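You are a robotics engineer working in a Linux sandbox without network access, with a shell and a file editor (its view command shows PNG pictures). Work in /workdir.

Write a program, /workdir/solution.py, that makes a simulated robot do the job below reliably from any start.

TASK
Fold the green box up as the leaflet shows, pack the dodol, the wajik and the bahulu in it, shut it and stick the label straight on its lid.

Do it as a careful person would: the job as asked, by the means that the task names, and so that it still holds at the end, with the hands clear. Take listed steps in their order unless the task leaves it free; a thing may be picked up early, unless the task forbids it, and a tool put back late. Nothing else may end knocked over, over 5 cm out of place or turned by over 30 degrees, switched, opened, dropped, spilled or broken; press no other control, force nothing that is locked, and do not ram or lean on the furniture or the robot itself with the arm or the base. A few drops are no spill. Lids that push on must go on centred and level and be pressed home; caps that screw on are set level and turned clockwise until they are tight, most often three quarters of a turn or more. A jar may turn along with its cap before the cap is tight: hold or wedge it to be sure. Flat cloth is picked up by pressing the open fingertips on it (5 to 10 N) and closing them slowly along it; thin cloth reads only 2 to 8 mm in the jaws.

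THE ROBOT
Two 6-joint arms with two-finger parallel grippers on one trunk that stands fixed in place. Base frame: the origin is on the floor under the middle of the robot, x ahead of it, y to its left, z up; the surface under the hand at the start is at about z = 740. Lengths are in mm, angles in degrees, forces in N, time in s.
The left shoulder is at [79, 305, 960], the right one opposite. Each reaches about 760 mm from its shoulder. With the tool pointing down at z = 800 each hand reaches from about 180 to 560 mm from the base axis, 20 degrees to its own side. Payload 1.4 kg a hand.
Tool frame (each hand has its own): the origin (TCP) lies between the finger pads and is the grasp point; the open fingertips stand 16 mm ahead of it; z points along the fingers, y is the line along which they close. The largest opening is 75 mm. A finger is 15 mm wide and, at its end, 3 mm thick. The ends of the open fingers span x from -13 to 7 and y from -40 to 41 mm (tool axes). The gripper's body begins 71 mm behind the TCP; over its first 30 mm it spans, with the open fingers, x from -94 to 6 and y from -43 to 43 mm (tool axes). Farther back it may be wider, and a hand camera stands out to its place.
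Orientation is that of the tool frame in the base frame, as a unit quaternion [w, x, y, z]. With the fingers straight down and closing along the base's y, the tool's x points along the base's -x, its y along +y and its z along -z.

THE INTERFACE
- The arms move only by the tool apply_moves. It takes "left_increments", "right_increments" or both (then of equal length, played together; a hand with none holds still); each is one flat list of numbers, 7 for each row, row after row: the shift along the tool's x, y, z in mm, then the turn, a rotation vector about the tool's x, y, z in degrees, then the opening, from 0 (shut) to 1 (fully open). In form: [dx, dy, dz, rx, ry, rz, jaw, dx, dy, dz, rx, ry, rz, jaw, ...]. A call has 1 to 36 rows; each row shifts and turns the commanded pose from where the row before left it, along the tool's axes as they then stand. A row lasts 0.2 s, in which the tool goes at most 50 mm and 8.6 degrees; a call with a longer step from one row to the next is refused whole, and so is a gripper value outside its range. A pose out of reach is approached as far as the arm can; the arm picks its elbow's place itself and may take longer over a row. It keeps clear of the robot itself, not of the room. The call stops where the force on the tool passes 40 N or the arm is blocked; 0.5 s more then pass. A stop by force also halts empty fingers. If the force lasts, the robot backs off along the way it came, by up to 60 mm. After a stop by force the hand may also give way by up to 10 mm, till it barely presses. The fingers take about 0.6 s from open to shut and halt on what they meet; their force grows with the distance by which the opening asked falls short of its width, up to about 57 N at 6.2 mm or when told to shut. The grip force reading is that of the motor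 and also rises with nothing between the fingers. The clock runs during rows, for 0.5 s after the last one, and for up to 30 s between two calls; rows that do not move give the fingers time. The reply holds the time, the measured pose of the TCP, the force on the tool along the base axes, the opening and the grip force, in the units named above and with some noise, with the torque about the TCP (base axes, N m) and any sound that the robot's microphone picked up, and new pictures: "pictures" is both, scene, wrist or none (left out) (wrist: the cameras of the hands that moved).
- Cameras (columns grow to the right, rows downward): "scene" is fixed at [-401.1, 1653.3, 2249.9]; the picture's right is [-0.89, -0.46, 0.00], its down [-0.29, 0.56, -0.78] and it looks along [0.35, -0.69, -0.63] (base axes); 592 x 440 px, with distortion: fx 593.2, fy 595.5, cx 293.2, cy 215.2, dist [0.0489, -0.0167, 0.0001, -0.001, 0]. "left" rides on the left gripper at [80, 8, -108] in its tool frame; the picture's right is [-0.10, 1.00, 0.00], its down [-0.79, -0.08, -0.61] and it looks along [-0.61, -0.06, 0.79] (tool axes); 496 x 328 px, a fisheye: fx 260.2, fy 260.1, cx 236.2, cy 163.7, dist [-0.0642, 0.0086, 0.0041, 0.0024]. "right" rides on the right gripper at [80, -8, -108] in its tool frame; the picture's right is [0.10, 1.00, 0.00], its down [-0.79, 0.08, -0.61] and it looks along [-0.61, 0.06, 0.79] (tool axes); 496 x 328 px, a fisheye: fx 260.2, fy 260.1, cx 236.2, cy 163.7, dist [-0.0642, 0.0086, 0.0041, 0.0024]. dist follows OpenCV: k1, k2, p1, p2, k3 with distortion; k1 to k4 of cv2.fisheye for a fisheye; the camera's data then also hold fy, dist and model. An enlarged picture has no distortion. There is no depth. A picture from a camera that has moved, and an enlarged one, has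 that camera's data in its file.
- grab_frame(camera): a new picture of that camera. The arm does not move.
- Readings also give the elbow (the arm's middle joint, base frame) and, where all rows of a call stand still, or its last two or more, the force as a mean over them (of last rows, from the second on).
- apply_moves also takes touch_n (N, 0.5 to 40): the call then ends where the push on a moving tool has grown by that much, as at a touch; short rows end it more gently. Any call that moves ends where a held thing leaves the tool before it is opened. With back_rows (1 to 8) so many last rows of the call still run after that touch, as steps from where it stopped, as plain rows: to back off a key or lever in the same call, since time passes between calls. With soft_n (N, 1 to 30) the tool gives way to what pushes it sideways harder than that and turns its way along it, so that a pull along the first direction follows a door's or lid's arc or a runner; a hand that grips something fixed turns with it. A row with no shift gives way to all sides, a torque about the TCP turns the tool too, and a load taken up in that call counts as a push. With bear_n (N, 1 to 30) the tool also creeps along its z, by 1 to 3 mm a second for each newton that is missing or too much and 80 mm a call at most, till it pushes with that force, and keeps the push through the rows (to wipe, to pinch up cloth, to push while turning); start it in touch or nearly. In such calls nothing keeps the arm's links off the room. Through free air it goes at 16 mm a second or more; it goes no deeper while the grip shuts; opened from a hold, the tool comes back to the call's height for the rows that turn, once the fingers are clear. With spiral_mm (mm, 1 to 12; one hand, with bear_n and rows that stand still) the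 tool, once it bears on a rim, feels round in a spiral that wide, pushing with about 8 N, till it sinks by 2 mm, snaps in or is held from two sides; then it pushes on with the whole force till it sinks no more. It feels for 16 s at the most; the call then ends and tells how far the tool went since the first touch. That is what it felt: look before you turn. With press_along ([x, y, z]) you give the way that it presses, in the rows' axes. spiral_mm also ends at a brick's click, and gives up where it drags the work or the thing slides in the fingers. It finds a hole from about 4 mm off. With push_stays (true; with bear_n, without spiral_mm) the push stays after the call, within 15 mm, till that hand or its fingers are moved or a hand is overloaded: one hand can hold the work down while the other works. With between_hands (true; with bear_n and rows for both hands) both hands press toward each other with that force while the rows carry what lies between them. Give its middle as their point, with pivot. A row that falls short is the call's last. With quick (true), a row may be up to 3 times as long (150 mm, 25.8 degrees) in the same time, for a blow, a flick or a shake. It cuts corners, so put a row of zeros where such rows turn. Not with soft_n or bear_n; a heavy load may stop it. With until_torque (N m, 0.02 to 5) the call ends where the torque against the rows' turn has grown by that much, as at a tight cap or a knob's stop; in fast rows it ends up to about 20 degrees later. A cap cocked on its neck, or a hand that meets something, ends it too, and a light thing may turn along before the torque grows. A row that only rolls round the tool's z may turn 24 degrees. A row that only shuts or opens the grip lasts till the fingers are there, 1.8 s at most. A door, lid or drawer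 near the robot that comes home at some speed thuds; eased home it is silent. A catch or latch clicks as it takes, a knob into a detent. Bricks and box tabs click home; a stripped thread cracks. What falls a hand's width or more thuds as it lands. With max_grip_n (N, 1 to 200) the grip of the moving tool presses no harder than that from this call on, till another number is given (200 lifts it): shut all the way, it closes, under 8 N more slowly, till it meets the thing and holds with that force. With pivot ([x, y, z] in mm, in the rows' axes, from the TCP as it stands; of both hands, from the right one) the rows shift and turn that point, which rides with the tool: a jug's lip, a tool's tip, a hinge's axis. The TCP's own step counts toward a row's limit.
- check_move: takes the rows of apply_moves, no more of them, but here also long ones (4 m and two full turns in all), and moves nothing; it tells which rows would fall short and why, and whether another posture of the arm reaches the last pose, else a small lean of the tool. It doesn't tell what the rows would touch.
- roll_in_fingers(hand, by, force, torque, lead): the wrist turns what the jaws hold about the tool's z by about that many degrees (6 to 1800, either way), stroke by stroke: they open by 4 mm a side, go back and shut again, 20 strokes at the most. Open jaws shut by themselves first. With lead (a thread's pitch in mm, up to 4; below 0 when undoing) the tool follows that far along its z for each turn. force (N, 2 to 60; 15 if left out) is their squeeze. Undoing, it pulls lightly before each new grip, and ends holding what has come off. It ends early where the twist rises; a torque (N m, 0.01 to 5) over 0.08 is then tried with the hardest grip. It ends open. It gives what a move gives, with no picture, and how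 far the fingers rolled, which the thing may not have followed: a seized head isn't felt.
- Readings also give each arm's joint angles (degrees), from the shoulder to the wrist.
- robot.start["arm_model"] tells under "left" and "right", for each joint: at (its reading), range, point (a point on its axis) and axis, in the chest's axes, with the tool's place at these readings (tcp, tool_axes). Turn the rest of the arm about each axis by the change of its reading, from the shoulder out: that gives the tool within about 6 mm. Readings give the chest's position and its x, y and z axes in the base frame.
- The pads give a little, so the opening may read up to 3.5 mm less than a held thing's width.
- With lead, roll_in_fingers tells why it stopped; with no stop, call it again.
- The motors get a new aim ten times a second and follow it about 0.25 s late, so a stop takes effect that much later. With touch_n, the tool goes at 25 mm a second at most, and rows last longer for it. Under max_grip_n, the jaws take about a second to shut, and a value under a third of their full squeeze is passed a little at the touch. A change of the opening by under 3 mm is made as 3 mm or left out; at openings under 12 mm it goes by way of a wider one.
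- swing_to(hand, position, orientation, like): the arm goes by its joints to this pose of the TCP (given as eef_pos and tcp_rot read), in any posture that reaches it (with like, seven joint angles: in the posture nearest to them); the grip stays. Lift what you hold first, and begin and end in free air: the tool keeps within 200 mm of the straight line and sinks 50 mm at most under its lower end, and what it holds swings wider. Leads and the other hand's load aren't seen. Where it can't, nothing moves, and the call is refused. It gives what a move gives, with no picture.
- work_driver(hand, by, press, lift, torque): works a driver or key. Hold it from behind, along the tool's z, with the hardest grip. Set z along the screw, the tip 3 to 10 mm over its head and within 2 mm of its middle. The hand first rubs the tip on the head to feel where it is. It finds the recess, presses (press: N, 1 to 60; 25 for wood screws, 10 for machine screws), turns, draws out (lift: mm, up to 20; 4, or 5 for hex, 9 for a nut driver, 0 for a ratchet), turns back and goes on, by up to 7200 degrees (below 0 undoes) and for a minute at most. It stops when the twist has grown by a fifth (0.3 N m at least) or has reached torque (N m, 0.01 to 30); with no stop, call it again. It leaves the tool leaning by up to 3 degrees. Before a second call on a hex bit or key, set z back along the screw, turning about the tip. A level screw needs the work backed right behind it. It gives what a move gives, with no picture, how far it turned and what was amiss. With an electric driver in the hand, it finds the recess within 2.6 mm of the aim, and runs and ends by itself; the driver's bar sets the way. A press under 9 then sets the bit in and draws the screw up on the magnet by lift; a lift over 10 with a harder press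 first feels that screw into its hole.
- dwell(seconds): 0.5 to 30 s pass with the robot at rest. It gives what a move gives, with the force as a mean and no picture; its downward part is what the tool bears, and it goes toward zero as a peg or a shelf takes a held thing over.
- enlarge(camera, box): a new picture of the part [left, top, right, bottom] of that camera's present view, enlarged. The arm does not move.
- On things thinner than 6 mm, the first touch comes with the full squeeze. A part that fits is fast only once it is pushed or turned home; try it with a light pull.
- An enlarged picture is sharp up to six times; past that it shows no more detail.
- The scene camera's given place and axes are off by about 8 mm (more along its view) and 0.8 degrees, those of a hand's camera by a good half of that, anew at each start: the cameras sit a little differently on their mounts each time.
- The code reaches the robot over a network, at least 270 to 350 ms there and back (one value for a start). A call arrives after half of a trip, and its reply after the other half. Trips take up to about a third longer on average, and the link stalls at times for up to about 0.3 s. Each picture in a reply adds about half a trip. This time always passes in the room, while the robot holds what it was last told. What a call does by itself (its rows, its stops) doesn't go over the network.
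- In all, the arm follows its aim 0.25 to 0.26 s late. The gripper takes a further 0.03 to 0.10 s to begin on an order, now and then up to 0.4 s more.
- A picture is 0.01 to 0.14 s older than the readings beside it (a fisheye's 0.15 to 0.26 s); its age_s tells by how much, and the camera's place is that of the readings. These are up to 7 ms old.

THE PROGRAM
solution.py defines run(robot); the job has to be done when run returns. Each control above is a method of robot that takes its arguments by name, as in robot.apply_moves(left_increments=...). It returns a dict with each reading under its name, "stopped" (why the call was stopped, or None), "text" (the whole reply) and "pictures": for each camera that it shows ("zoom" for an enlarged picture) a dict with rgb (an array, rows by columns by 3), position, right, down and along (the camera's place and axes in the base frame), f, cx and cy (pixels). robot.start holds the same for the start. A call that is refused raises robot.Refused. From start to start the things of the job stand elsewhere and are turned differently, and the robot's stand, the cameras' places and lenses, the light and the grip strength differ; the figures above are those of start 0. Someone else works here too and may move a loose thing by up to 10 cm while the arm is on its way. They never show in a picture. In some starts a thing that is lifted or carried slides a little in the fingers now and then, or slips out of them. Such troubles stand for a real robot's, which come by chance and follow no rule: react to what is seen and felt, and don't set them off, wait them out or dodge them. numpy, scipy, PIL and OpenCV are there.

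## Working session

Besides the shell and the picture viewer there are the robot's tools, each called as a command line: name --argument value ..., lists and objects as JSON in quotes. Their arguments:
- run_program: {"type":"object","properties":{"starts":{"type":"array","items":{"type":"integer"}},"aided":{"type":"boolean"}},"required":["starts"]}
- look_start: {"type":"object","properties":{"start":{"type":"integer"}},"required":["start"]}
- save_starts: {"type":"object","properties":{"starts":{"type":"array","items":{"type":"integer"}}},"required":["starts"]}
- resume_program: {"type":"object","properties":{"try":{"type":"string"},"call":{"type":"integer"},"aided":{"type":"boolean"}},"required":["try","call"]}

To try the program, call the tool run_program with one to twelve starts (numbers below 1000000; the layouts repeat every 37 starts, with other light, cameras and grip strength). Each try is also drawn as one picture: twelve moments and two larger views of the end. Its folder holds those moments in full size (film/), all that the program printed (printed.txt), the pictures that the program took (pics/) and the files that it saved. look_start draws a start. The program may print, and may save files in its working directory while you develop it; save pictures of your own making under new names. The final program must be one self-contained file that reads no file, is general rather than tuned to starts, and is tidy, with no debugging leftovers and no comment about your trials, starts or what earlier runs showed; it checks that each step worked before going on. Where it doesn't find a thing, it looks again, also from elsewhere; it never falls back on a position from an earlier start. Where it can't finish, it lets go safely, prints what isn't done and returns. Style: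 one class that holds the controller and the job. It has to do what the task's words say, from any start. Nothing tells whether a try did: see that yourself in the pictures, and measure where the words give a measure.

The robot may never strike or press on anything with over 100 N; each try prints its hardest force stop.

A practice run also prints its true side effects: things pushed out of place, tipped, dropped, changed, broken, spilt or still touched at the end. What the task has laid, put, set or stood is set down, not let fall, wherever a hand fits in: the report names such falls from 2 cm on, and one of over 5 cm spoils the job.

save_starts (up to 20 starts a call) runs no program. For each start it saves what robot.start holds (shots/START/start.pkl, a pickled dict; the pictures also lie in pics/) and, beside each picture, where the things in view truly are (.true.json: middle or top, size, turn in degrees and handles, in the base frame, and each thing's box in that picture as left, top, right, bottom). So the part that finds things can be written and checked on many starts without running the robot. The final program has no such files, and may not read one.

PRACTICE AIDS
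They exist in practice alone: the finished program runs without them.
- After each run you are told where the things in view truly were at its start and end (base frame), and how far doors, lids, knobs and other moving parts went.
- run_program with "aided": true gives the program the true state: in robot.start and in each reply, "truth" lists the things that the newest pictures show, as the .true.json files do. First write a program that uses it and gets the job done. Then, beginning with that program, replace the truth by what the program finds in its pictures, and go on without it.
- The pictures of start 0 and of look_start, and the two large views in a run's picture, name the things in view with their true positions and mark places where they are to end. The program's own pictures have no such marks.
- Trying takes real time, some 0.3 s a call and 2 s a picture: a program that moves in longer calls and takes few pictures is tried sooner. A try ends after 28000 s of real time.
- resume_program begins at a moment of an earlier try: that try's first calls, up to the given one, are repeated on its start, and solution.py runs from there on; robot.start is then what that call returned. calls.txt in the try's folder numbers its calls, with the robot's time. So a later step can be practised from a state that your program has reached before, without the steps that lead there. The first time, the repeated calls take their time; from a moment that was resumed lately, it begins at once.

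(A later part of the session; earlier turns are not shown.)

```bash
cd /workdir; cat src/40_fold.py
```

```text
    # ---------------------------------------------------------------- folding

    @staticmethod
    def set_by(rest, angle, seconds=0):
        """Where a crease rests after it has been held at an angle."""
        slack = YIELD * np.exp(-seconds / CREEP)
        return min(rest, SET_SHARE * (angle + slack)) if angle < -slack else max(rest, SET_SHARE * (angle - slack))

    def moment(self, name, angle, rest=None):
        """The moment (N mm) that holds a crease at an angle."""
        return (LID_CREASE if name == "lid" else CREASE) * self.panels[name].length * (angle - self.set_by(self.angles[name] if rest is None else rest, angle))

    def flap_angle(self, name):
        return self.angles[name] + (self.angles[name.replace("inner", "top")] if "inner" in name else 0)

    @staticmethod
    def flap_at(name, angle):
        """The crease angles that turn a flap. An inner wall turns about two creases."""
        top = angle ** 3 / 180 ** 2 / 2
        return {name: angle - top, name.replace("inner", "top"): top} if "inner" in name else {name: angle}

    def ears(self, name):
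        return [child for child, panel in self.panels.items() if panel.parent == name and "ear" in child]

    def kin(self, name):
        """The panels that fingers may touch when they take a flap."""
        return [name, self.panels[name].parent, *(ear for ear in self.ears(name) if self.angles[ear] < 20)]

    def lever_step(self, name, top):
        """One finger presses on a flat flap's crease, the other takes its edge, and the hand tips it up."""
        panel, (length, spots) = self.panels[name], FLAPS[name]
        spot, flip, lean = choices(spots, (1, -1), (0, 8, -8))
        crease, x = panel.hinge + panel.axis * spot[:, None] + Z * HALF_CARD, panel.axis * flip[:, None]
        turns = aimed(-Z * cos(lean[:, None]) + x * sin(lean[:, None]), x)
        outward = np.sign(turns[:, :, 1] @ panel.way)
        rest = max(self.flap_angle(name), 0)
        depth = length * sin(rest)

        def on(angle, along, up=0, jaw=None, share=1.0, **more):
            heel = along * (np.exp(1j * np.radians(angle)) if along > 0 else 1)
            span = length * np.exp(1j * np.radians(angle)) - heel
            jaw = jaw or np.sqrt(abs(span) ** 2 - depth ** 2)
            tilt = np.degrees(np.angle(span) - np.arcsin(depth / abs(span))) - 3
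            at = np.c_[-6.3 * np.sign(lean), -outward * jaw / 2, 0 * lean]
            goal = placed(spin(panel.axis, tilt) @ turns, crease + panel.way * heel.real + Z * (heel.imag + up), at)
            return to(goal, jaw=jaw, at=at * (1, share, 1), angles={name: angle}, **more)

        start, share = length * cos(rest) + 6.5 - OPEN, self.random.uniform(0.5, 0.75)
        lift = [on(rest + top * t, min(start + 2.5, -3) * (1 - t)) for t in np.linspace(0, 1, 7)[1:]]
        step = self.step(
            "lever " + name, self.lever, abs(lean) / 1.5, self.kin(name),
            above=[on(rest, start, 50, OPEN)], near=[on(rest, start, 9, OPEN)],
            press=[on(rest, start, 0, OPEN, 0.2, force=-3 * Z, rows=2), to(rows=2),
                   on(rest, start, 0, OPEN, share, force=-LEVER_PRESS * Z, rows=2), on(rest, start + 2.5, share=share, rows=4)],
            lift=lift, leave=[on(rest + top, -6, 0, OPEN, force=0 * Z, rows=2), on(rest + top / 2, -8, 8, OPEN), on(rest + 8, start, 60, OPEN)])
        step.phases["lift"] = [dict(way, jaw=0) for way in [dict(step.phases["press"][-1], rows=2), *lift]]
        step.seconds = 8
        step.after, step.disturbs = {name: self.set_by(rest, rest + top, step.seconds)}, self.ears(name)
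        return step

    def lever(self, job):
        self.begin(job)
        self.play(job, "near")
        self.settle(job.hand)
        self.play(job, "press", max_grip_n=200)
        self.play(job, "lift", max_grip_n=self.random.uniform(9, 12.5))
        self.wait(job.step.seconds)
        self.play(job, "leave", max_grip_n=200)

    def pinch_ways(self, name, spots, leans, angle=90.0, depth=30.0, held=False):
        """Waypoints that close a hand on a raised flap and stand it at an angle; the grip on it; the costs."""
        panel, rest = self.panels[name], self.flap_angle(name)
        length = FLAPS[name][0]
        spot, flip, lean = choices(spots, (1, -1), leans)
        x = panel.axis * flip[:, None]
        turns = aimed(-panel.way * cos(lean[:, None]) + x * sin(lean[:, None]), x)
        outward = -np.sign(turns[:, 2, 1])
        frame = self.folded(self.flap_at(name, angle))[name]

        def at_edge(a, deep, jaw, clear=0, **more):
            edge = carry(self.folded(self.flap_at(name, a))[name], panel.hinge + panel.way * length + panel.axis * spot[:, None])
            at = np.c_[-6.3 * np.sign(lean), outward * (jaw / 2 - clear), 0 * lean]
            goal = placed(frame[:3, :3] @ turns, edge - frame[:3, :3] @ panel.way * deep, at)
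            low = 2 - goal[:, 2, 3] + abs(goal[:, 2, 1]) * jaw / 2 + abs(goal[:, 2, 0]) * 6.3
            return to(goal @ shift(np.outer(np.maximum(low, 0) / goal[:, 2, 2].clip(max=-0.3), Z)), jaw=jaw,
                      angles=self.flap_at(name, a), **more)

        if 0 < rest < angle - 22:
            depth = min(depth, length * sin(rest))
            stages = np.linspace(rest, angle, 2 + int((angle - rest) / 11))
            spans = depth / np.tan(np.radians(stages + 90 - angle))
            wide = min(spans[0] + 28, OPEN)
            ways = [at_edge(rest, deep, wide, 12) for deep in (-22, depth)]
            ways += [at_edge(a, depth, np.clip(span + 4, 14, wide - 8), -1.5, force=-PINCH_PRESS * Z, rows=2) for a, span in zip(stages, spans)]
        else:
            slant = depth * np.tan(np.radians(np.clip(rest - angle, -45, 55)))
            ways = [at_edge(rest, deep, 36 + abs(slant), 18 + max(slant, 0)) for deep in (-22, depth)]
        ways += [to(rows=2), at_edge(angle, depth, 0, rows=3), to(force=-PINCH_PRESS * Z * (not held), rows=2)]
        return ways, inv(frame) @ ways[-2]["goal"], abs(lean) / 5 + abs(angle - 90) / 8

    def pinch(self, job):
        h, thick = job.hand, 5 + 8 * ("outer" in job.step.title)
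        self.play(job, "pinch", max_grip_n=200)
        for _ in range(2):
            if self.width(h) > thick:
                self.await_jaws(h)
            if self.width(h) > thick:
                self.move({h: to(jaw=self.width(h) + 8, rows=3)})
                self.settle(h, times=1)
                self.move({h: to(jaw=0, rows=5)})
        if not 0.8 < self.width(h) < thick + 3:
            raise Snag("the flap is not in the fingers")
        planned = self.arms[job.hand].goal
        off = self.where(job.hand)[:3, 3] - planned[:3, 3]
        job.place, job.slip = shift(off * (1, 1, 0)) @ job.place, shift(planned[2, :3] * off[2])

    def letting_go(self, name, grip, angles):
        frame = self.folded(angles)[name]
        along = frame[:3, :3] @ self.panels[name].way
        return [to(frame @ grip, jaw=0, angles=angles, force=0 * Z), to(jaw=34, rows=2), to(shift(along * 55) @ frame @ grip)]

    def fold_step(self, name, peak, seconds, angle):
        """A hand pinches a raised flap and bends it over, against the table."""
        ways, grip, costs = self.pinch_ways(name, FLAPS[name][1], (0, 15, -15, 30, -30, 42, -42), angle)
        rest = self.set_by(self.flap_angle(name), peak - 15 * ("inner" in name), seconds)

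        def at(a):
            angles = self.flap_at(name, a)
            frame = self.folded(angles)[name]
            moment = self.moment(name, angles[name]) * (a > rest)
            hinge = carry(inv(grip), self.panels[name].hinge + self.panels[name].axis * (grip[:, :3, 3] @ self.panels[name].axis)[:, None, None])
            lever = (inv(frame @ grip)[:, :3, :3] @ self.panels[name].way) * -moment / PINCH_PRESS
            return to(frame @ grip, jaw=0, angles=angles, force=-PINCH_PRESS * Z, at=hinge[:, 0] + lever)

        loose = max(min(angle, rest + 35), rest)
        step = self.step(
            f"fold {name} from {angle} to {peak}", self.fold, costs, self.kin(name), above=ways[:1], pinch=ways[1:],
            over=[at(a) for a in np.linspace(angle, peak, 2 + int((peak - angle) / 14))[1:]],
            back=[at(a) for a in np.linspace(peak, loose, 2 + int((peak - loose) / 20))[1:]],
            leave=self.letting_go(name, grip, self.flap_at(name, loose)))
        step.seconds, step.after = seconds, self.flap_at(name, rest)
        step.disturbs = self.ears(name)
        return step

    def fold(self, job):
        self.begin(job)
        self.pinch(job)
        self.play(job, "over")
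        if job.step.seconds:
            self.settle(job.hand, times=1, within=4)
            self.wait(job.step.seconds)
        self.play(job, "back")
        self.play(job, "leave")

    def handles(self):
        """Grips on the standing flaps, by which the box can be slid."""
        steps, flat = [], self.angles["back"] < 70
        for name, cost in (("front", 0), *((h + " inner", 12 * flat) for h in HANDS), ("tuck", 24)):
            rest = self.flap_angle(name)
            if rest < 13 or (name != "front" and 20 < self.angles["back"] < 66 and self.slack < 16):
                continue
            if self.folded()[self.panels[name].line[-2 - ("inner" in name)]][2, 2] < cos(12):
                continue
            extras = {56: 0, 64: 0, 76: 20, 88: 30} if rest < 30 or cost else {90: 0, 70: 0} if rest < 70 else {90: 0}
            for angle, extra in extras.items():
                ways, grip, costs = self.pinch_ways(name, FLAPS[name][1], (0, 17, -17, 32, -32), angle)
                steps.append(self.step("slide by " + name, self.slide, costs + cost + extra + 14 * (rest < 30), self.kin(name),
                                       above=ways[:1], pinch=ways[1:], leave=self.letting_go(name, grip, self.flap_at(name, angle))))
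                steps[-1].after = self.flap_at(name, self.set_by(rest, angle, 6))
                if 32 < self.angles["back"] < 66:
                    steps[-1].after["back"] = min(self.angles["back"], 45)
                steps[-1].disturbs = ["back"] if 32 < self.angles["back"] < 86 else []
        return steps + [self.wall_handle(side) for side in HANDS if self.flap_angle(side + " inner") > 170]

    def wall_handle(self, side, press=PINCH_PRESS):
        y, flip, lean = choices((0, -14, -28), (1, -1), (0, 17, -17, 32, -32))
        x = Y * flip[:, None]
        goals = pose(aimed(-Z * cos(lean[:, None]) + x * sin(lean[:, None]), x), np.c_[0 * y - 95 * SIDE[side], y, 0 * y + 42])
        return self.step(f"slide by {side} outer", self.slide, abs(lean) / 5 + abs(y) / 12, self.side_wall(side),
                         above=[to(shift(0, 0, 48) @ goals, jaw=36)],
                         pinch=[to(goals, force=-press * Z * (press > PINCH_PRESS)), to(rows=2), to(jaw=0, rows=3), to(force=-press * Z, rows=2)],
                         leave=[to(force=0 * Z), to(jaw=34, rows=2), to(shift(0, 0, 55) @ goals)])

    def steadied(self, step, side):
        """Has the other hand hold the box by the far side wall during a step, if that wall stands."""
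        if self.flap_angle(OTHER[side] + " inner") > 165:
            step.holders, step.hold = self.wall_handle(OTHER[side], PINCH_HOLD), PINCH_HOLD
        return step

    def side_wall(self, side):
        return [name for name in self.panels if side in name and "wing" not in name]

    def against(self, name, angles, turns, points):
        """Poses in which shut fingers lie against the outer face of a panel, and how far they had to give way."""
        panel, frame = self.panels[name], self.folded(angles)[name]
        goals = pose(turns, carry(frame, points))
        balls, radii = carry(inv(frame) @ goals, self.fingers[:, :3]), self.fingers[:, 3]
        inside = (balls[..., :2] @ panel.normals.T < panel.limits + radii[:, None]).all(-1)
        depth = np.where(inside, balls[..., 2] + radii, 0).max(-1)
        goals = shift(-frame[:3, 2] * depth[:, None]) @ goals
        goals[:, 2, 3] = np.maximum(goals[:, 2, 3], 8)
        return goals, depth

    def push_step(self, name, peak, seconds):
        """Shut fingers push a standing flap over, while the other hand holds the box."""
        panel, rest = self.panels[name], self.angles[name]
        if "ear" in name:
            radius, spots = 40, (82 * np.sign(panel.outline[0, 1]) * panel.axis[1],)
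        else:
            radius, spots = FLAPS[name][0] - 16, FLAPS[name][1]
        turns, tilts = uprights((14, 28, 40, 50))
        k, spot, follow = choices(range(len(turns)), spots, (0, 0.4, 0.8) if "ear" in name else (0,))
        axis = self.folded()[name][:3, :3] @ panel.axis
        points = (panel.hinge + panel.way * radius + panel.axis * spot[:, None]) * (1, 1, 0)
        after = self.set_by(rest, peak, seconds)
        depths = []

        def at(a, clear=0, up=0, share=None):
            along = (panel.parent == "back" and share is None and not clear) * (90 - self.angles["back"] if name == "lid" else 6 * cos(a))
            angles = {name: a, "back": self.angles["back"] + along}
            goals, depth = self.against(name, angles, spin(axis, follow * (a - peak)) @ turns[k], points)
            normal = self.folded(angles)[name][:3, 2]
            depths.append(depth)
            force = self.moment(name, a) if share is None else self.moment(name, peak) * share
            return to(shift(-unit(normal * (1, 1, 0.01)) * clear) @ goals @ shift(0, 0, -up), jaw=0, angles=angles, force=normal * force / radius)

        start, angles = [at(rest, 18, 55), at(rest, 14)], np.linspace(rest, peak, 10)
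        over = [at(a) for a in angles]
        step = self.step(
            "push " + name, self.push, tilts[k] / 5 + np.max(depths, 0) / 3, (name,), True, above=start[:1],
            over=start[1:] + over,
            leave=[at(after + (peak - after) * t, share=t) for t in (0.66, 0.33, 0)] + [at(after - 4, 8, share=0), at(after - 4, 8, 65, 0)])
        step.holds, step.after = dict(over=seconds), {name: after}
        step.disturbs = [panel.parent, name.split()[0] + " wing"] if "ear" in name else ()
        return step

    def back_step(self, meet):
        """Shut fingers push the back wall over from behind. Until they meet it at an angle, the hand brushes the lid along."""
        panel, rest, peak = self.panels["back"], self.angles["back"], 144
        turns, tilts = uprights((14, 26, 38))
        k, spot = choices(range(len(turns)), (0, 32, -32, 60, -60, 80, -80))
        points = panel.hinge * Y + 48 * Y + X * spot[:, None]
        after, meet = self.set_by(rest, peak, WALL_TIME), max(meet, rest)

        def at(a, share):
            angles = {"back": a, "lid": max(self.angles["lid"], 4) + max(a - 115, 0) / 6}
            force = self.folded(angles)["back"][:3, 2] * self.moment("back", peak) * share / 30
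            return to(self.against("back", angles, turns[k], points)[0], jaw=0, angles=angles, force=force)

        first = at(meet, 0)["goal"]
        balls, radii = self.hand_balls("left", first, 0), self.radii[:len(self.hand)]
< truncated 89 characters >- 3) + 58 * max(cos(rest - 3 + self.angles["tuck"]), 0))
        clear = shift(np.outer((FLOOR_Y + behind + (radii + 14) / sin(rest) - balls[..., 1]).max(1), Y)) @ first
        above = to(shift(0, 45 * cos(rest), 45) @ clear, jaw=0, force=0 * Z)
        step = self.step(
            "push back", self.push, tilts[k] / 8 + abs(spot) / 30, ("back", "lid"), True, above=[above],
            over=[to(clear)] + [at(a, (a - 55) / (peak - 55)) for a in np.linspace(meet, peak, 5)],
            leave=[at(a, (a - after) / (peak - after)) for a in np.linspace(peak, meet, 3)[1:]]
            + [to(clear, force=0 * Z, angles={}), dict(above, angles={})])
        step.holds, step.after, step.disturbs = dict(over=WALL_TIME), {"back": after}, ["lid", *self.ears("back")]
        step.hold = 18.0
        for slabs in step.slabs:
            slabs.update({name: (frame, low - 11 * X, high + 11 * X) for name, (frame, low, high) in slabs.items() if "wing" in name})
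        return step

    def push(self, job):
        self.begin(job)
        self.hold(job)
        self.bend(job)

    def linked(self, name, grip, angles, rests, press=0.0):
        """A waypoint for a hand that holds a panel and bends the parallel creases that lead to it."""
        frames, axis = self.folded(angles), self.panels[name].axis
        rests.update({k: self.set_by(rest, angles[k]) for k, rest in rests.items()})
        hinges = np.array([carry(frames[k], self.panels[k].hinge) for k in rests])
        moments = np.array([self.moment(k, angles[k], rest) for k, rest in rests.items()])
        levers, goal = np.cross(axis, hinges[-1] - hinges), frames[name] @ grip
        force = np.linalg.solve(levers.T @ levers + 150 * np.eye(3), levers.T @ (moments - moments[-1]) - 150 * press * Z)
        point = hinges[-1] + np.cross(force, axis) * moments[-1] / max(force @ force, 4) + axis * (goal[:, :3, 3] @ axis)[:, None]
        return to(goal, jaw=0, angles=angles, force=force, at=carry(inv(goal), point[:, None])[:, 0])

    def lift_step(self, slope, peak, last):
        """A hand takes the tuck and draws lid and back wall up by it, like one taut strut."""
        back, lid = self.angles["back"], self.angles["lid"]
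        slope = max(slope, back + lid + self.angles["tuck"] - 10)
        ways, grip, costs = self.pinch_ways("tuck", (0, 28, -28, 52, -52), (0, 14, -14, 28, -28, 40, -40), slope - back - lid, 34, True)

        def at(a, pull):
            angles = {"back": a, "lid": lid + (a - back) / 11 * (pull > 1)}
            angles["tuck"] = np.interp(a, (back, back + 45, peak), (slope, slope + 14, last)) - a - angles["lid"]
            force = (0, pull * min(a / 60, 1), self.moment("back", a) / 200 * (pull > 1) + 0.2)
            return to(self.folded(angles)["tuck"] @ grip, jaw=0, angles=angles, force=self.folded(angles)["lid"][:3, :3] @ force)

        rest = self.set_by(back, peak)
        leave = [at(a, 1) for a in np.linspace(peak, rest + 8, 4)[1:]]
        step = self.step("lift the lid", self.bend_by_pinch, costs, ("tuck",), True, above=ways[:1], pinch=ways[1:],
                         over=[at(a, 2.5) for a in np.linspace(back, peak, 10)[1:]],
                         leave=leave + self.letting_go("tuck", grip, leave[-1]["angles"]))
        step.holds, step.after, step.disturbs = dict(over=0), {"back": rest - 12}, ["lid", "tuck", *self.ears("back")]
        return step

    def bend_by_pinch(self, job):
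        self.begin(job)
        self.hold(job)
        self.pinch(job)
        self.bend(job)

    def raise_step(self, side, slope):
        """A hand pinches an inner wall and stands its outer wall up."""
        name, outer = side + " inner", side + " outer"
        ways, grip, costs = self.pinch_ways(name, (0, 22, -22), (0, 15, -15, 28, -28, 40, -40))
        fold = self.flap_angle(name)

        def at(a, top):
            return {outer: a, **self.flap_at(name, top - a)}

        rests = {k: self.angles[k] for k in (outer, name)}
        over = [self.linked(name, grip, at(92 * t, 90 + (slope - 90) * t), rests, PINCH_PRESS) for t in np.linspace(0, 1, 8)[1:]]
        rest = self.set_by(0, 92, 4)
        step = self.step(
            "raise " + side, self.bend_by_pinch, costs + (120 - slope) / 3, (name,), True, above=ways[:1], pinch=ways[1:],
            over=over, leave=self.letting_go(name, grip, at(rest + 4, min(rest + fold, slope))))
        step.holds, step.after = dict(over=4), {outer: rest}
        return self.steadied(step, side)

    def roll_step(self, side, lag=None):
        """One finger rolls the inner wall in and the other backs the outer wall. The hand leans along
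        the wall so far that its palm then bears on the wall's top and presses the tabs home."""
        name, outer = side + " inner", side + " outer"
        panel, fold, start = self.panels[name], self.flap_angle(name), self.angles[outer]
        lean, tilt = choices((44, 48, 52), (25, 15) if fold < 85 else (32, 26))
        turns = aimed(-Z * cos(lean[:, None]) + Y * sin(lean[:, None]), -Y)
        spot = Y * (RIDGE_SPOT - turns @ PALM * Y)

        def at(a, bent, radius, jaw, share, push=0, clear=0, up=0, finger=name, **more):
            angles = {outer: a, **self.flap_at(name, bent)}
            frame = self.folded(angles)[finger]
            point = carry(frame, self.panels[finger].hinge * X + panel.way * radius + spot)
            tip = np.array([6.3, SIDE[side] * (jaw / 2 if finger == outer else -jaw / 2 - 2.7 * (a + bent < 170)), 0])
            goal = placed(spin(panel.axis, -tilt * share) @ turns, point + panel.way * clear + Z * up, tip)
            return to(goal, jaw=jaw, angles=angles, at=tip, force=frame[:3, 2] * push, **more)

        def palm(up, jaw, down=0, **more):
            goal = placed(turns, panel.way * 95 + RIDGE_SPOT * Y + Z * (WALL + 5 + up), PALM)
            return to(goal, jaw=jaw, angles={outer: 90, **self.flap_at(name, 180), "front": 90}, at=PALM,
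                      force=0.3 * Y * max(down - 10, 0) - Z * down, **more)

        if fold < 85:
            above = at(start, fold, 31, 66, 1, clear=14, up=45)
            over = [at(start, fold, 31, 66, 1, clear=14), at((start + 84) / 2, fold + 6, 32, 66, 1, 0.6),
                    at(85, max(fold + 12, 58), 35, 66, 1, 1), at(89, max(fold + 16, 74), 39, 66, 1, 1.5), at(90, 92, 43, 62, 1, 1.5)]
        else:
            above = at(start, fold, 49, OPEN, 1, clear=22, up=45, finger=outer)
            over = [at(a, fold, 49, OPEN, 1, push, clear, finger=outer) for a, push, clear in ((start, 0, 22), (start, 1, 0), (72, 1, 0), (88, 1, 0))]
        down = [at(90, bent, radius, jaw, share, push, rows=3)
                for bent, radius, jaw, share, push in ((106, 46, 54, 1, 1.5), (120, 50, 50, 0.5, 2), (135, 54, 45, 0.2, 3), (144, 57, 41, 0, 4))
                if bent > min(fold, 110)]
        step = self.step(
            "roll " + side, self.roll, (lean - 44) / 2 + (tilt.max() - tilt) / 3, self.side_wall(side), True,
            above=[above], over=over, down=down + [to(rows=2)],
            squeeze=[at(90, 154, 54, 31, 0, 3, rows=2), at(90, 165, 50, 20, 0, 3, rows=2), palm(5, 0, 2, rows=5)],
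            press=[palm(2, LOOSE, 2, rows=4), palm(0, LOOSE, 8, rows=2), palm(0, LOOSE, RIDGE_PRESS, rows=4)],
            leave=[palm(0, LOOSE, rows=4), palm(4, 30, rows=2), palm(80, 30)])
        step.palm, step.lag, step.disturbs = palm, lag, ["front", "back", side + " front ear", side + " back ear"]
        step.home = {outer: 90, side + " top": 80, name: 100, **dict.fromkeys(step.disturbs[2:], 90)}
        step.after, *step.mishaps = ({outer: a, side + " top": top, name: bent}
                                     for a, top, bent in ((51, 35, 72), (51, 10, 68), (85, 45, 87), (90, 81, 99)))
        return self.steadied(step, side)

    def roll(self, job):
        h, palm = job.hand, job.step.palm
        self.begin(job)
        self.hold(job)
        self.clicks = 0
        for phase in ("over", "down", "squeeze"):
            self.play(job, phase, max_grip_n=200)
        for _ in range(6):
            if self.width(h) > 9.5:
                wider = max(self.width(h) + 7, 18)
                self.play(job, [palm(0, wider, 3, rows=3), palm(0, wider, 11, rows=3), palm(0, 0, 8, rows=6)])
        if 7 < self.width(h) < 14:
            self.press_tabs(job)
        if self.clicks:
            self.angles.update(job.step.home, front=89.5, back=89)
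            fixed = [*job.step.home, *["front", "back"] * any(side + " outer" not in self.unsure for side in HANDS)]
            self.unsure = {name: doubt for name, doubt in self.unsure.items() if name not in fixed}
            job.step.after = job.step.mishaps = {}
        self.play(job, "leave")
        self.end(job)

    def press_tabs(self, job):
        """Presses the wall's top down till the tabs stand on the floor and its crease has set. The fingers then close just
        so far that the tabs are over their slots, since a squeeze would bind them, and the palm presses till they click."""
        h, palm, share = job.hand, job.step.palm, 1.0

        def press(jaw, *waits):
            nonlocal share
            for seconds in waits:
                with suppress(Snag):
                    seconds or self.clicks or self.play(job, [palm(0, jaw, SHOVE * share, lag=SHOVE_LAG * share)], quick=True)
                for _ in range(3 * bool(seconds and not self.clicks)):
                    with suppress(Snag):
                        self.play(job, [palm(0, jaw, RIDGE_PRESS * share, lag=LONGEST_LAG * share, rows=4)])
                        self.wait(seconds)
                        break
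                    share = max(share - 0.08, 0.76)

        for attempt in range(9):
            jaw, light = SNUG + (0, -0.3, 0.3)[attempt % 3], (13, 9, 16)[attempt % 3]
            self.play(job, [palm(0, LOOSE, 6, rows=5)])
            press(LOOSE, *((10, 0, 6, 0, 6) if attempt % 4 == 0 else (3,)))
            self.clicks or self.play(job, [palm(0, LOOSE, light, rows=4), palm(0, jaw, light, rows=10)])
            if self.reply[h + "_gripper_force"] < 12 and self.width(h) < SNUG + 0.8:
                press(jaw, 6, 0, 5, 0, 3)
            if self.clicks or (attempt > 3 and self.width(h) > LOOSE + 2):
                return

    def flap_steps(self, name, enough, peak=0, seconds=0):
        """The steps, each with its rank, that bring a flap nearer to standing."""
        angle = self.flap_angle(name)
        if angle > enough:
            return []
        if angle < 13:
            return [(rank, self.lever_step, name, top) for rank, top in ((2, 48), (4, 38), (12, 28))]
        if angle < 38:
            return [(rank, self.fold_step, name, top, seconds * (top == peak), start)
                    for rank, start, top in ((0, 56, peak), (0.5, 56, 95), (2, 66, peak), (2.5, 66, 100), (9, 84, 95))]
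        return [(0, self.fold_step, name, peak, seconds, start) for start in (90, 72)] + [(1, self.push_step, name, peak, seconds)]

    def side_steps(self, side):
        """The steps, each with its rank, that bring a side wall on once its ears are in."""
        if self.angles[side + " outer"] > 40:
            return [(0, self.roll_step, side, LONGEST_LAG + 8), (10, self.roll_step, side)] * int(self.flap_angle(side + " inner") < 170)
        return self.flap_steps(side + " inner", 35, 112) or [(0, self.raise_step, side, slope) for slope in (120, 100)]

    def folding_steps(self):
        """The steps that can come next, each with its rank. There are none once the tray stands."""
        a, steps = self.angles, []
        flat = [side for side in HANDS if a[side + " outer"] < 20]
        if a["back"] < 13:
            steps = [step for name in ("left inner", "right inner", "tuck") for step in self.flap_steps(name, 13)]
            steps += self.flap_steps("front", 78, 142, WALL_TIME)
        if len(flat) == 2:
            if not steps and a["back"] < 32:
                steps = [(0, self.lift_step, 56, 120, 116), (1, self.lift_step, 56, 113, 104), (3, self.lift_step, 64, 113, 104)]
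            if not steps and a["back"] < 74 and max(a[ear] for ear in self.ears("back")) < 25:
                steps = [(0, self.back_step, 104), (3, self.back_step, 117)]
            if not steps and max(a[ear] for ear in self.ears("front")) < 25:
                steps = self.flap_steps("front", 76, 142, WALL_TIME)
        ears = [[f"{side} {end} ear" for end in ("back", "front") if a[f"{side} {end} ear"] < 57] for side in flat]
        steps = steps or [(rank, self.push_step, names[0], peak, 10) for names in ears if names for rank, peak in ((0, 126), (1, 112))]
        begun = [side for side in HANDS if 35 < self.flap_angle(side + " inner") < 170 and side not in flat]
        if not steps and begun and a["back"] < 72 and a["lid"] < 8 and self.failures.get("push lid", 0) < 2:
            steps = [(0, self.push_step, "lid", 30, 6)] + [(10, *step[1:]) for step in self.side_steps(begun[0])]
        steps = steps or [step for side in begun or HANDS for step in self.side_steps(side)]
        return [(rank, make(*args)) for rank, make, *args in steps]

    def advance(self, steps, move=False):
        """Does the best of some steps that can be done. Where there is no good one, or if told to, it moves the box.

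        Tells whether a step ran to its end.
        """
        ranked = sorted(((rank + 3 * self.failures.get(step.title, 0), step) for rank, step in steps), key=lambda s: s[0])

        def first(steps):
            return next(filter(None, (self.arrange(step, self.box) for step in steps if not move)), None)

        safe = self.box_room(self.box[None])[0, -2:].min() > -20
        job = (safe and first(step for rank, step in ranked if rank < 10) or self.shift_for([step for rank, step in steps if rank < 10])
               or first(step for rank, step in ranked))
        if not job:
            self.slack, self.margins = min(self.slack + 4, 32), {title: margin // 2 for title, margin in self.margins.items()}
            raise Snag("no step can be done with the box where it is")
        before, ended = dict(self.angles), not hasattr(job, "way")
        try:
            job.step.run(job)
        except Snag as snag:
            self.recover(snag)
            ended = False
            if re.search("out of reach|no free way", str(snag)):
                self.margins[job.step.title] = self.margins.get(job.step.title, 0) + 6
        self.inspect(job.hand, job.step.after, job.step.disturbs, job.step.mishaps)
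        if hasattr(job, "way"):
            self.failures = {}
        elif all(abs(self.angles[name] - before[name]) < 3 for name in job.step.after):
            self.failures[job.step.title] = self.failures.get(job.step.title, 0) + 1
        if not hasattr(job, "way"):
            self.slack = 0
        return ended

    def fold_tray(self):
        steps = self.folding_steps()
        if steps:
            self.advance(steps)
        return not steps
```

```bash
cd /workdir; sed -n '1,126p;176,330p' src/30_plan.py; grep -n "def \|" src/01_const.py | head -0; grep -n "^[A-Z]" src/01_const.py | cut -c1-170
```

```text
    # ---------------------------------------------------------------- choosing how to do a step

    def step(self, title, run, costs, touch=(), held=False, **phases):
        """A step in the box frame. Its waypoints hold one pose for each of its variants."""
        last = dict(force=np.zeros(3), at=np.zeros(3), angles={})
        for way in sum(phases.values(), []):
            way.update({k: v for k, v in last.items() if way.get(k) is None})
            last = {k: way[k] for k in ("goal", "jaw", "force", "at", "angles")}
        ways = sum(phases.values(), [])
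        ways = ways[:1] + [b for a, b in zip(ways, ways[1:]) if b["goal"] is not a["goal"] or b["jaw"] != a["jaw"]]
        s = SimpleNamespace(title=title, run=run, phases=phases, touch=touch, held=held, holders=None, variety=2 + 4 * held,
                            after={}, disturbs=(), mishaps=(), needs=(), spots=None, hold=HOLD, held_from=0, lag=None,
                            goals=np.stack([way["goal"] for way in ways], 1),
                            slabs=[self.slabs(way["angles"]) for way in ways],
                            jaws=np.tile([float(way["jaw"]) for way in ways], (len(costs), 1)),
                            forces=np.array([way["force"] for way in ways], float),
                            at=np.stack([np.broadcast_to(way["at"], (len(costs), 3)) for way in ways], 1))
        s.gaps = {h: np.min([self.gap(self.hand_balls(h, s.goals[:, k], s.jaws[:, k]), slabs, touch)
                             for k, slabs in enumerate(s.slabs)], 0) + self.slack for h in HANDS}
        s.costs = {h: costs - np.minimum(s.gaps[h], 8) for h in HANDS}
        return s

    def holders(self, step):
        """The ways in which fingertips, shut or spread, can press the box to the table while a step is done."""
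        if step.holders is None:
            spots = step.spots or [(x, y, 2 * HALF_CARD) for x in (-152, -120, -80, -45, -15, 15, 45, 80, 120, 152) for y in (-36, -16, 0, 16, 36)]
            grips = [(0, tilt, jaw) for tilt in (0, 14, -14, 27, -27) for jaw in (45, 70)] + [(0, 0, 0)]
            grips += [(tilt * sin(way), tilt * cos(way), 0) for tilt in (14, 27, 39) for way in range(0, 360, 45)]
            spot, roll, grip = choices(range(len(spots)), range(0, 360, 30), range(len(grips)))
            places, tilts, jaws = np.array(spots)[spot], np.array(grips)[grip] * (1, 1, 0), np.array(grips)[grip, 2]
            at = np.c_[-6.3 * np.sign(tilts[:, 1].round()), 2.7 * np.sign(tilts[:, 0].round()), 0 * jaws]
            goals, on_top = placed(spin(Z, roll) @ spin(Y, 180) @ spin(tilts, -1.0), places, at), places[:, 2] > WALL
            span = abs(goals[:, :2, 1]) * jaws[:, None] / 2
            left, right = (86 if any(h + " outer" in slabs for slabs in step.slabs) else 155 for h in HANDS)
            good = ((places[:, :2] - span > (-left, -47)) & (places[:, :2] + span < (right, 47))).all(1)
            gaps = np.where(jaws == 0 if step.spots else good, 99.0, 0)
            slabs = {(name, slab[0].round().tobytes()): slab for s in step.slabs[::2] for name, slab in s.items()}
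            for key in list(slabs)[::-1]:
                k = np.flatnonzero(gaps > 2)
                balls = self.hand_balls("left", shift(Z * 12 * on_top[k, None]) @ goals[k], jaws[k])
                gaps[k] = np.minimum(gaps[k], self.gap(balls, {key: slabs[key]}) + self.slack / 2)
            good = gaps > 2
            costs = norm(tilts) / 5 * (1 + 2 * on_top) + 4 * on_top + abs(places[:, 1]) / 14 - np.minimum(gaps, 8)
            step.holders = SimpleNamespace(
                variety=8, touch=(), lag=None, goals=np.stack([shift(0, 0, 40) @ goals, goals], 1)[good],
                slabs=[step.slabs[0], slabs], jaws=np.c_[jaws, jaws][good], forces=np.array([0 * Z, -step.hold * Z]),
                at=np.stack([at, at], 1)[good], gaps=dict.fromkeys(HANDS, gaps[good]), costs=dict.fromkeys(HANDS, costs[good]))
        return step.holders

    def variants(self, step, h, place, margin, count, bias=None):
        """Some of the variants of a step that a hand can do with the box at a place, the best first."""
        index = np.flatnonzero(step.gaps[h] > 0)
        for keys in ([0], [len(step.forces) // 2, -1], slice(None)):
            if not len(index):
                return []
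            q, spare = self.motor_angles(h, place @ step.goals[index][:, keys])
            good = (spare.min(1) > 2 + margin / 2) & (abs(np.diff(q, axis=1)).max((1, 2), initial=0) < 200)
            index, q, spare = index[good], q[good], spare[good].min(1)
        costs = step.costs[h][index] - np.minimum(spare, 10)
        ranks = costs + self.random.uniform(0, step.variety, len(costs))
        if bias is not None:
            ranks += bias[index]
        order, found = np.argsort(ranks), []
        for part in np.split(order, range(count, len(order), count))[:4]:
            if len(found) >= count / 2 or not len(part):
                break
            push = self.torques(self.arms[h], q[part], step.forces @ place[:3, :3].T, step.at[index[part]])
            body = self.body(h, q[part], step.jaws[index[part]], push)
            room = self.room(body, step.touch).min(1)
            if step.lag:
                room = np.minimum(room, step.lag - self.lag(self.arms[h], q[part], push).max(1))
            arm = carry(inv(place), body[:, :, 1, len(self.hand):])
            for k, slabs in enumerate(step.slabs):
                for frame, low, high in slabs.values():
                    room = np.minimum(room, box_distance(carry(inv(frame), arm[:, k]), low, high).min(1) - 42)
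            found += [SimpleNamespace(step=step, hand=h, index=index[v], body=body[i], holder=None,
                                      cost=costs[v] - min(room[i], 15)) for i, v in enumerate(part) if room[i] > margin]
        return sorted(found, key=lambda job: job.cost)

    def arrange(self, step, place, margin=0):
        """The best way to do a step with the box at a place, or None. One of the steps that it needs must be possible too."""
        jobs, margin = [], margin + self.margins.get(step.title, 0)
        for h in HANDS:
            found = self.variants(step, h, place, margin, 12)[:12]
            if found and step.held:
                spots = self.holders(step).goals[:, 1]
                twists = np.array([abs(np.cross(step.goals[job.index, :, :3, 3] - spots[:, None, :3, 3], drag(step.forces))[..., 2]).max(1)
                                   for job in found])
                twists = np.maximum(twists - 3 * step.holders.jaws[:, 0] + 3 * abs(spots[:, 1, 3]) * (spots[:, 2, 3] < 20), 0)
                twists = twists / 25 + 199 * (twists > TWIST)
                middle = np.mean([job.body[:, 1, len(self.fingers):len(self.hand)] for job in found], (0, 1, 2))
                away = np.minimum(norm(carry(place @ spots, (-30, 0, -130)) - middle), 260)
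                holders = [holder for bias in (twists.min(0) - away / 8, -away / 4)
                           for holder in self.variants(step.holders, OTHER[h], place, margin, 24, bias)[:24]]
                if not holders:
                    continue
                bodies = np.array([holder.body[1] for holder in holders])[:, None]
                for job, twist in zip(found, twists):
                    gaps = self.apart(job.body[step.held_from::3], bodies).min(1)
                    costs = (np.array([holder.cost + twist[holder.index] for holder in holders])
                             - np.minimum(gaps, 15) + 199 * (gaps < margin))
                    job.holder, job.cost = holders[costs.argmin()], job.cost + costs.min()
                found = [job for job in found if job.cost < 110 and self.apart(job.body[step.held_from:, None], job.holder.body[:2]).min() > margin]
            jobs += found
        if jobs and step.needs and not any(self.arrange(later, place, margin + 3) for later in step.needs):
            return None
        whim = 5 * self.failures.get(step.title, 0)
        return min(jobs, key=lambda job: job.cost + self.random.uniform(0, whim), default=None)

    def prospects(self, step, places):
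        """For many places of the box, the reach that the arms have to spare for a step at best."""
        best = np.full(len(places), -99.0)
        for h in HANDS:
            index = self.random.permutation(np.flatnonzero(step.gaps[h] > 0))[:30]
            k, v = choices(range(len(places)), index)
            spare, count = np.full(len(k), 99.0), len(step.forces)
            for key in (count * 2 // 3, 0, count // 2, count - 1):
                if len(k):
                    goals = places[k] @ step.goals[v, key]
                    trunk = box_distance(carry(goals, self.hand[-8:, :3]), *PLATE).min(-1) - 45
                    spare = np.min([spare, self.motor_angles(h, goals)[1], trunk], 0)
                    k, v, spare = k[spare > 4], v[spare > 4], spare[spare > 4]
            np.maximum.at(best, k, spare)
        return np.minimum(best, np.max([self.prospects(later, places) for later in step.needs], 0)) if step.needs else best


    def play(self, job, phase, **options):
        """Does one phase of a step, or some waypoints. The holder pushes back, and a pinching hand keeps the box from turning about it."""
        ways = self.ways(job, phase)
        plans = {job.hand: ways}
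        if job.holding:
            spot = self.arms[job.holder.hand].goal[:3, 3]
            for way in ways if "pinch" in job.step.phases else ():
                way["twist"] = 0.75 * np.cross(spot - way["goal"][:3, 3], way["force"])[2]
            plans[job.holder.hand] = [to(force=-job.step.hold * Z - drag(row[1][:3]) / 2)
                                      for row in self.expand(job.hand, ways, 14)]
        self.move(plans, 14, **options)

    def bend(self, job):
        """Plays the phases that bend creases, holding where told, and lets go."""
        for phase, seconds in job.step.holds.items():
            self.play(job, phase)
            if seconds:
                self.settle(job.hand, within=2.5)
                self.wait(seconds)
        self.play(job, "leave")
        self.end(job)

    def end(self, job):
        if job.holding:
            holder = job.holder
            self.move({holder.hand: [to(force=0 * Z, rows=2), to(jaw=holder.step.jaws[holder.index, 0], rows=2), holder.above]}, 20)

    def recover(self, snag):
        """Lets go after a step that went wrong and draws both hands back."""
        print("trying again:", snag)
        for h in sorted(HANDS, key=lambda h: -self.arms[h].goal[2, 3]):
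            a, other = self.arms[h], self.stance(OTHER[h])
            with suppress(Snag):
                if not a.load:
                    self.move({h: to(force=0 * Z, jaw=max(self.width(h), 30), rows=3)}, max_grip_n=200)
                    self.resync(h)
            free = min(self.gap(self.stance(h)[1], self.box_slabs()) - 25, a.goal[2, 3] - TABLE - 50, self.apart(self.stance(h), other) + 5)
            if a.load or free > 0:
                continue
            aside = unit((a.goal - self.arms[OTHER[h]].goal)[:3, 3] * (1, 1, 0))
            ways = np.array([a.goal @ shift(0, 0, -50), shift(0, 0, 45) @ a.goal @ shift(0, 0, -30), shift(0, 0, 60) @ a.goal,
                             *(shift(spin(Z, turn) @ aside * out + Z * up) @ a.goal
                               for out, up in ((25, 55), (50, 15)) for turn in (0, 45, -45, 90, -90))])
            q, spare = self.motor_angles(h, ways)
            body = self.body(h, q, a.jaw)
            spare = np.min([spare, self.apart(body, other), self.room(body), 0 * spare], 0)
            with suppress(Snag):
                self.move({h: ways[spare.argmax()]}, 12)
        self.touched = True

    # ---------------------------------------------------------------- moving the box

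    def box_room(self, places):
        """What the box has to spare from each thing about it and from the table's edge, at these places.

        Where it is hemmed in, it may go closer, and may push the sweets aside.
        """
        poses = np.array(list(self.folded().values()))[self.edges.panel]
        points = (poses[:, :3, :3] @ self.edges.points[..., None])[..., 0] + poses[:, :3, 3]
        points = points[np.unique((points / 24).round(), axis=0, return_index=True)[1]]
        points = points[norm(np.maximum(abs(points[:, :2] - (0, 40)) - (70, 60), 0)) > 0].astype(np.float32)
        gaps = [box_distance(carry((inv(frame) @ places).astype(np.float32), points), *np.float32([low, high])).min(-1) - 12
                + (2 * self.slack if name in SWEETS else min(self.slack / 2, 6))
                for name, (frame, low, high) in {**self.obstacles, "plate": (np.eye(4), *PLATE)}.items()]
        floor = carry(places, np.c_[self.panels["floor"].outline, np.zeros(4)])
        weight = carry(places, points.mean(0))[..., 0]
        edge = self.table_edge - self.slack / 2
        return np.stack([*gaps, floor[..., 0].min(-1) - edge - 5, weight - edge - 80], -1)

    def slide_map(self):
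        """A grid of places for the box, how far it has to slide to each, and each one's predecessor on the way."""
        middle = np.array([0, 50 * cos(min(self.angles["back"], 90)), 0])
        x, y, yaw = *carry(self.box, middle)[:2], heading(self.box)
        axes = (x + 20 * np.arange(-((x - 200) // 20), 1 + max(540 - x, 0) // 20),
                y + 20 * np.arange(-(max(y + 180, 0) // 20), 1 + max(180 - y, 0) // 20), yaw + 8.0 * np.arange(-16, 17))
        grid = np.stack(choices(*axes), -1)
        places, start = planar(*grid.T) @ shift(-middle), norm(grid - (x, y, yaw)).argmin()
        room = np.vstack([self.box_room(part) for part in np.array_split(places, 12)])
        free = np.flatnonzero((room >= np.minimum(room[start] - 2, 0)).all(1))
        room = room[free].min(1)
        i, j = cKDTree(grid[free] / (20, 20, 8)).query_pairs(1.8, output_type="ndarray").T
        lengths = norm((grid[free[i]] - grid[free[j]]) * (1, 1, 2)) * (1 + np.clip(12 - room[i], 0, 30) / 12)
        far, before = dijkstra(coo_matrix((lengths, (i, j)), (len(free),) * 2), False, np.searchsorted(free, start), True)
        return places[free], far + 3 * np.clip(15 - room, 0, 30), before

    def slide_job(self, grips, way):
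        """The best of some grips with which a hand can take the box along a way, or along most of it."""
        jobs = []
        for job in grips:
            h = job.hand
            q, spare = self.motor_angles(h, way @ job.step.goals[job.index, -2:, None])
            body = self.body(h, q[0], 40)
            jumps = abs(np.diff(q[0], axis=0, prepend=q[0, :1])).max(1)
            ends = np.cumprod((spare[0] > 3) & (jumps < 100) & (self.room(body) > 0)) * (spare[1] > 2)
            count = np.flatnonzero(ends).max(initial=0) + 1
            if count > 1:
                jobs.append(SimpleNamespace(**{**vars(job), "body": np.concatenate([job.body, body[:count]]), "way": way[:count]}))
                if count == len(way):
                    break
        return max(jobs, key=lambda job: len(job.way), default=None)

    def shift_for(self, steps):
        """A job that slides the box to where some of these steps can be done, or toward such a place."""
        grips = sorted((job for step in self.handles() for h in HANDS for job in self.variants(step, h, self.box, 0, 30)),
                       key=lambda job: job.cost)
        if not grips:
            return None
        places, far, before = self.slide_map()
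        some = np.flatnonzero(np.isfinite(far) & (before >= 0))
        some = some[np.argsort(self.random.exponential(1, len(some)) * (far[some] + 100) ** 2)[:260]]
        if not len(some):
            return None
        spare = np.array([self.prospects(step, places[some]) for step in steps])
        aims = np.array([next(iter(step.after), step.title) for step in steps])
        worth = sum(np.where(spare[aims == aim].max(0) > 4, 120 + 4 * np.minimum(spare[aims == aim].max(0), 20), 0) for aim in set(aims))
        jobs, tries = [], 0
        for k in np.argsort(far[some] - worth):
            hopeful = [step for step, margin in zip(steps, spare[:, k]) if margin > 4]
            tries += len(hopeful)
            if any(self.arrange(step, places[some[k]], max(5 - self.slack / 4, 1)) for step in hopeful):
                path = [some[k]]
                while before[path[0]] >= 0:
                    path.insert(0, before[path[0]])
                job = self.slide_job(grips, places[path])
                if job and len(job.way) == len(path):
                    return job
                jobs += [(len(path) - 1.3 * len(job.way), job)] if job else []
            if len(jobs) > 5 or tries > 150:
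                break
        return min(jobs, key=lambda pair: pair[0])[1] if jobs else None

    def slide(self, job):
        self.begin(job)
        self.pinch(job)
        grip = job.step.phases["pinch"][-1]["goal"][job.index] @ job.slip
        self.move({job.hand: [to(place @ grip, force=-1.5 * Z) for place in job.way[1:]] + [to(rows=2)]}, 16)
        job.place = job.way[-1]
        self.box_places.append(np.r_[job.place[:2, 3], heading(job.place)])
        self.adjust()
        self.play(job, "leave")
5:HALF_CARD = 1.5
6:FLOOR_X, FLOOR_Y, WALL = 98.3, 54.1, 63.1
7:EAR = [(95, 57), (143, 58), (147, 62), (147, 100), (122, 114), (95, 115.2)]
8:MIDDLE_PANELS = {
16:SIDE_PANELS = {
24:SLOT = [(89, 17), (89, 39.5), (94, 39.5), (94, 17), (89, 17)]
27:SWEETS = {"dodol": (0.15, 0.55), "wajik": (0.55, 1.0), "bahulu": (-0.3, 0.15)}
28:SWEET, FEEDER, LABEL = np.array([46.0, 85, 18]), np.array([118.0, 120, 75]), np.array([60.0, 80])
31:GRIPPER_OUTLINE = [
40:PALM = np.array([8.4, 0, -81.7])
43:SOFTNESS = 1 / np.radians([80, 80, 80, 10, 10, 10])
44:GIVE = np.array([0.1, 0.03, 0.04, 0.25, 0.55, 0.4])
45:DEAD_BAND = np.array([0.22, 0.9, 0.62, 0.63, 0.48, 0.5])
47:USUAL_LAG, LONGEST_LAG, SHOVE_LAG = 108.0, 128.0, 190.0
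49:ARM_MEAN = np.r_[np.zeros(18), 0, 0, -0.1, 0.6, 0.9, 0]
50:ARM_SPREAD = np.r_[np.full(6, 3.0), 1, 1, 1, 15, 15, 8, 0.4, 0.4, 0.4, 4, 4, 6, 0.01, 0.2, 0.3, 0.5, 0.5, 0.5]
51:LOOK_NOISE = np.r_[np.full(3, 0.15), np.full(3, 0.7)]
53:PLATE, PARK = (np.array([-150, -600, 801]), np.array([151, 600, 864])), np.array([260, 420, 930])
57:CREASE, LID_CREASE, SET_SHARE, YIELD, CREEP = 0.013, 0.048, 0.6, 15.0, 10.0
59:FLAPS = {"front": (63.2, (-72, -45, 45, 72)), "lid": (104.6, (-60, 0, 60)), "tuck": (58.2, (-48, 0, 48)),
61:HOLD, PINCH_HOLD, LEVER_PRESS, PINCH_PRESS, SWEET_GRIP, TWIST = 15.0, 7.0, 19.0, 3.8, 4.0, 450.0
62:FLAP_TIME, WALL_TIME, TUCK_TIME, WING_PEAK, LID_PRESS, WEDGE_LEVER = 14, 18, 24, 153, 22.0, 45.0
64:RIDGE_SPOT, RIDGE_PRESS, SHOVE, LOOSE, SNUG = -36.0, 27.0, 37.0, 14.5, 9.8
66:GRIP_LEANS, GRIP_OFFSETS = (0, 14, -14, 24, -24, 31, -31, 42, -42, 55, -55), (0, 8, -8, 15, -15, 26, -26)
68:ROOM = 51.0
70:LABEL_GRIP, LABEL_DRAG, LID = 23.0, 3.0, np.array([0, 1.8, WALL + 2 * HALF_CARD])
72:PATIENCE = 2300
```

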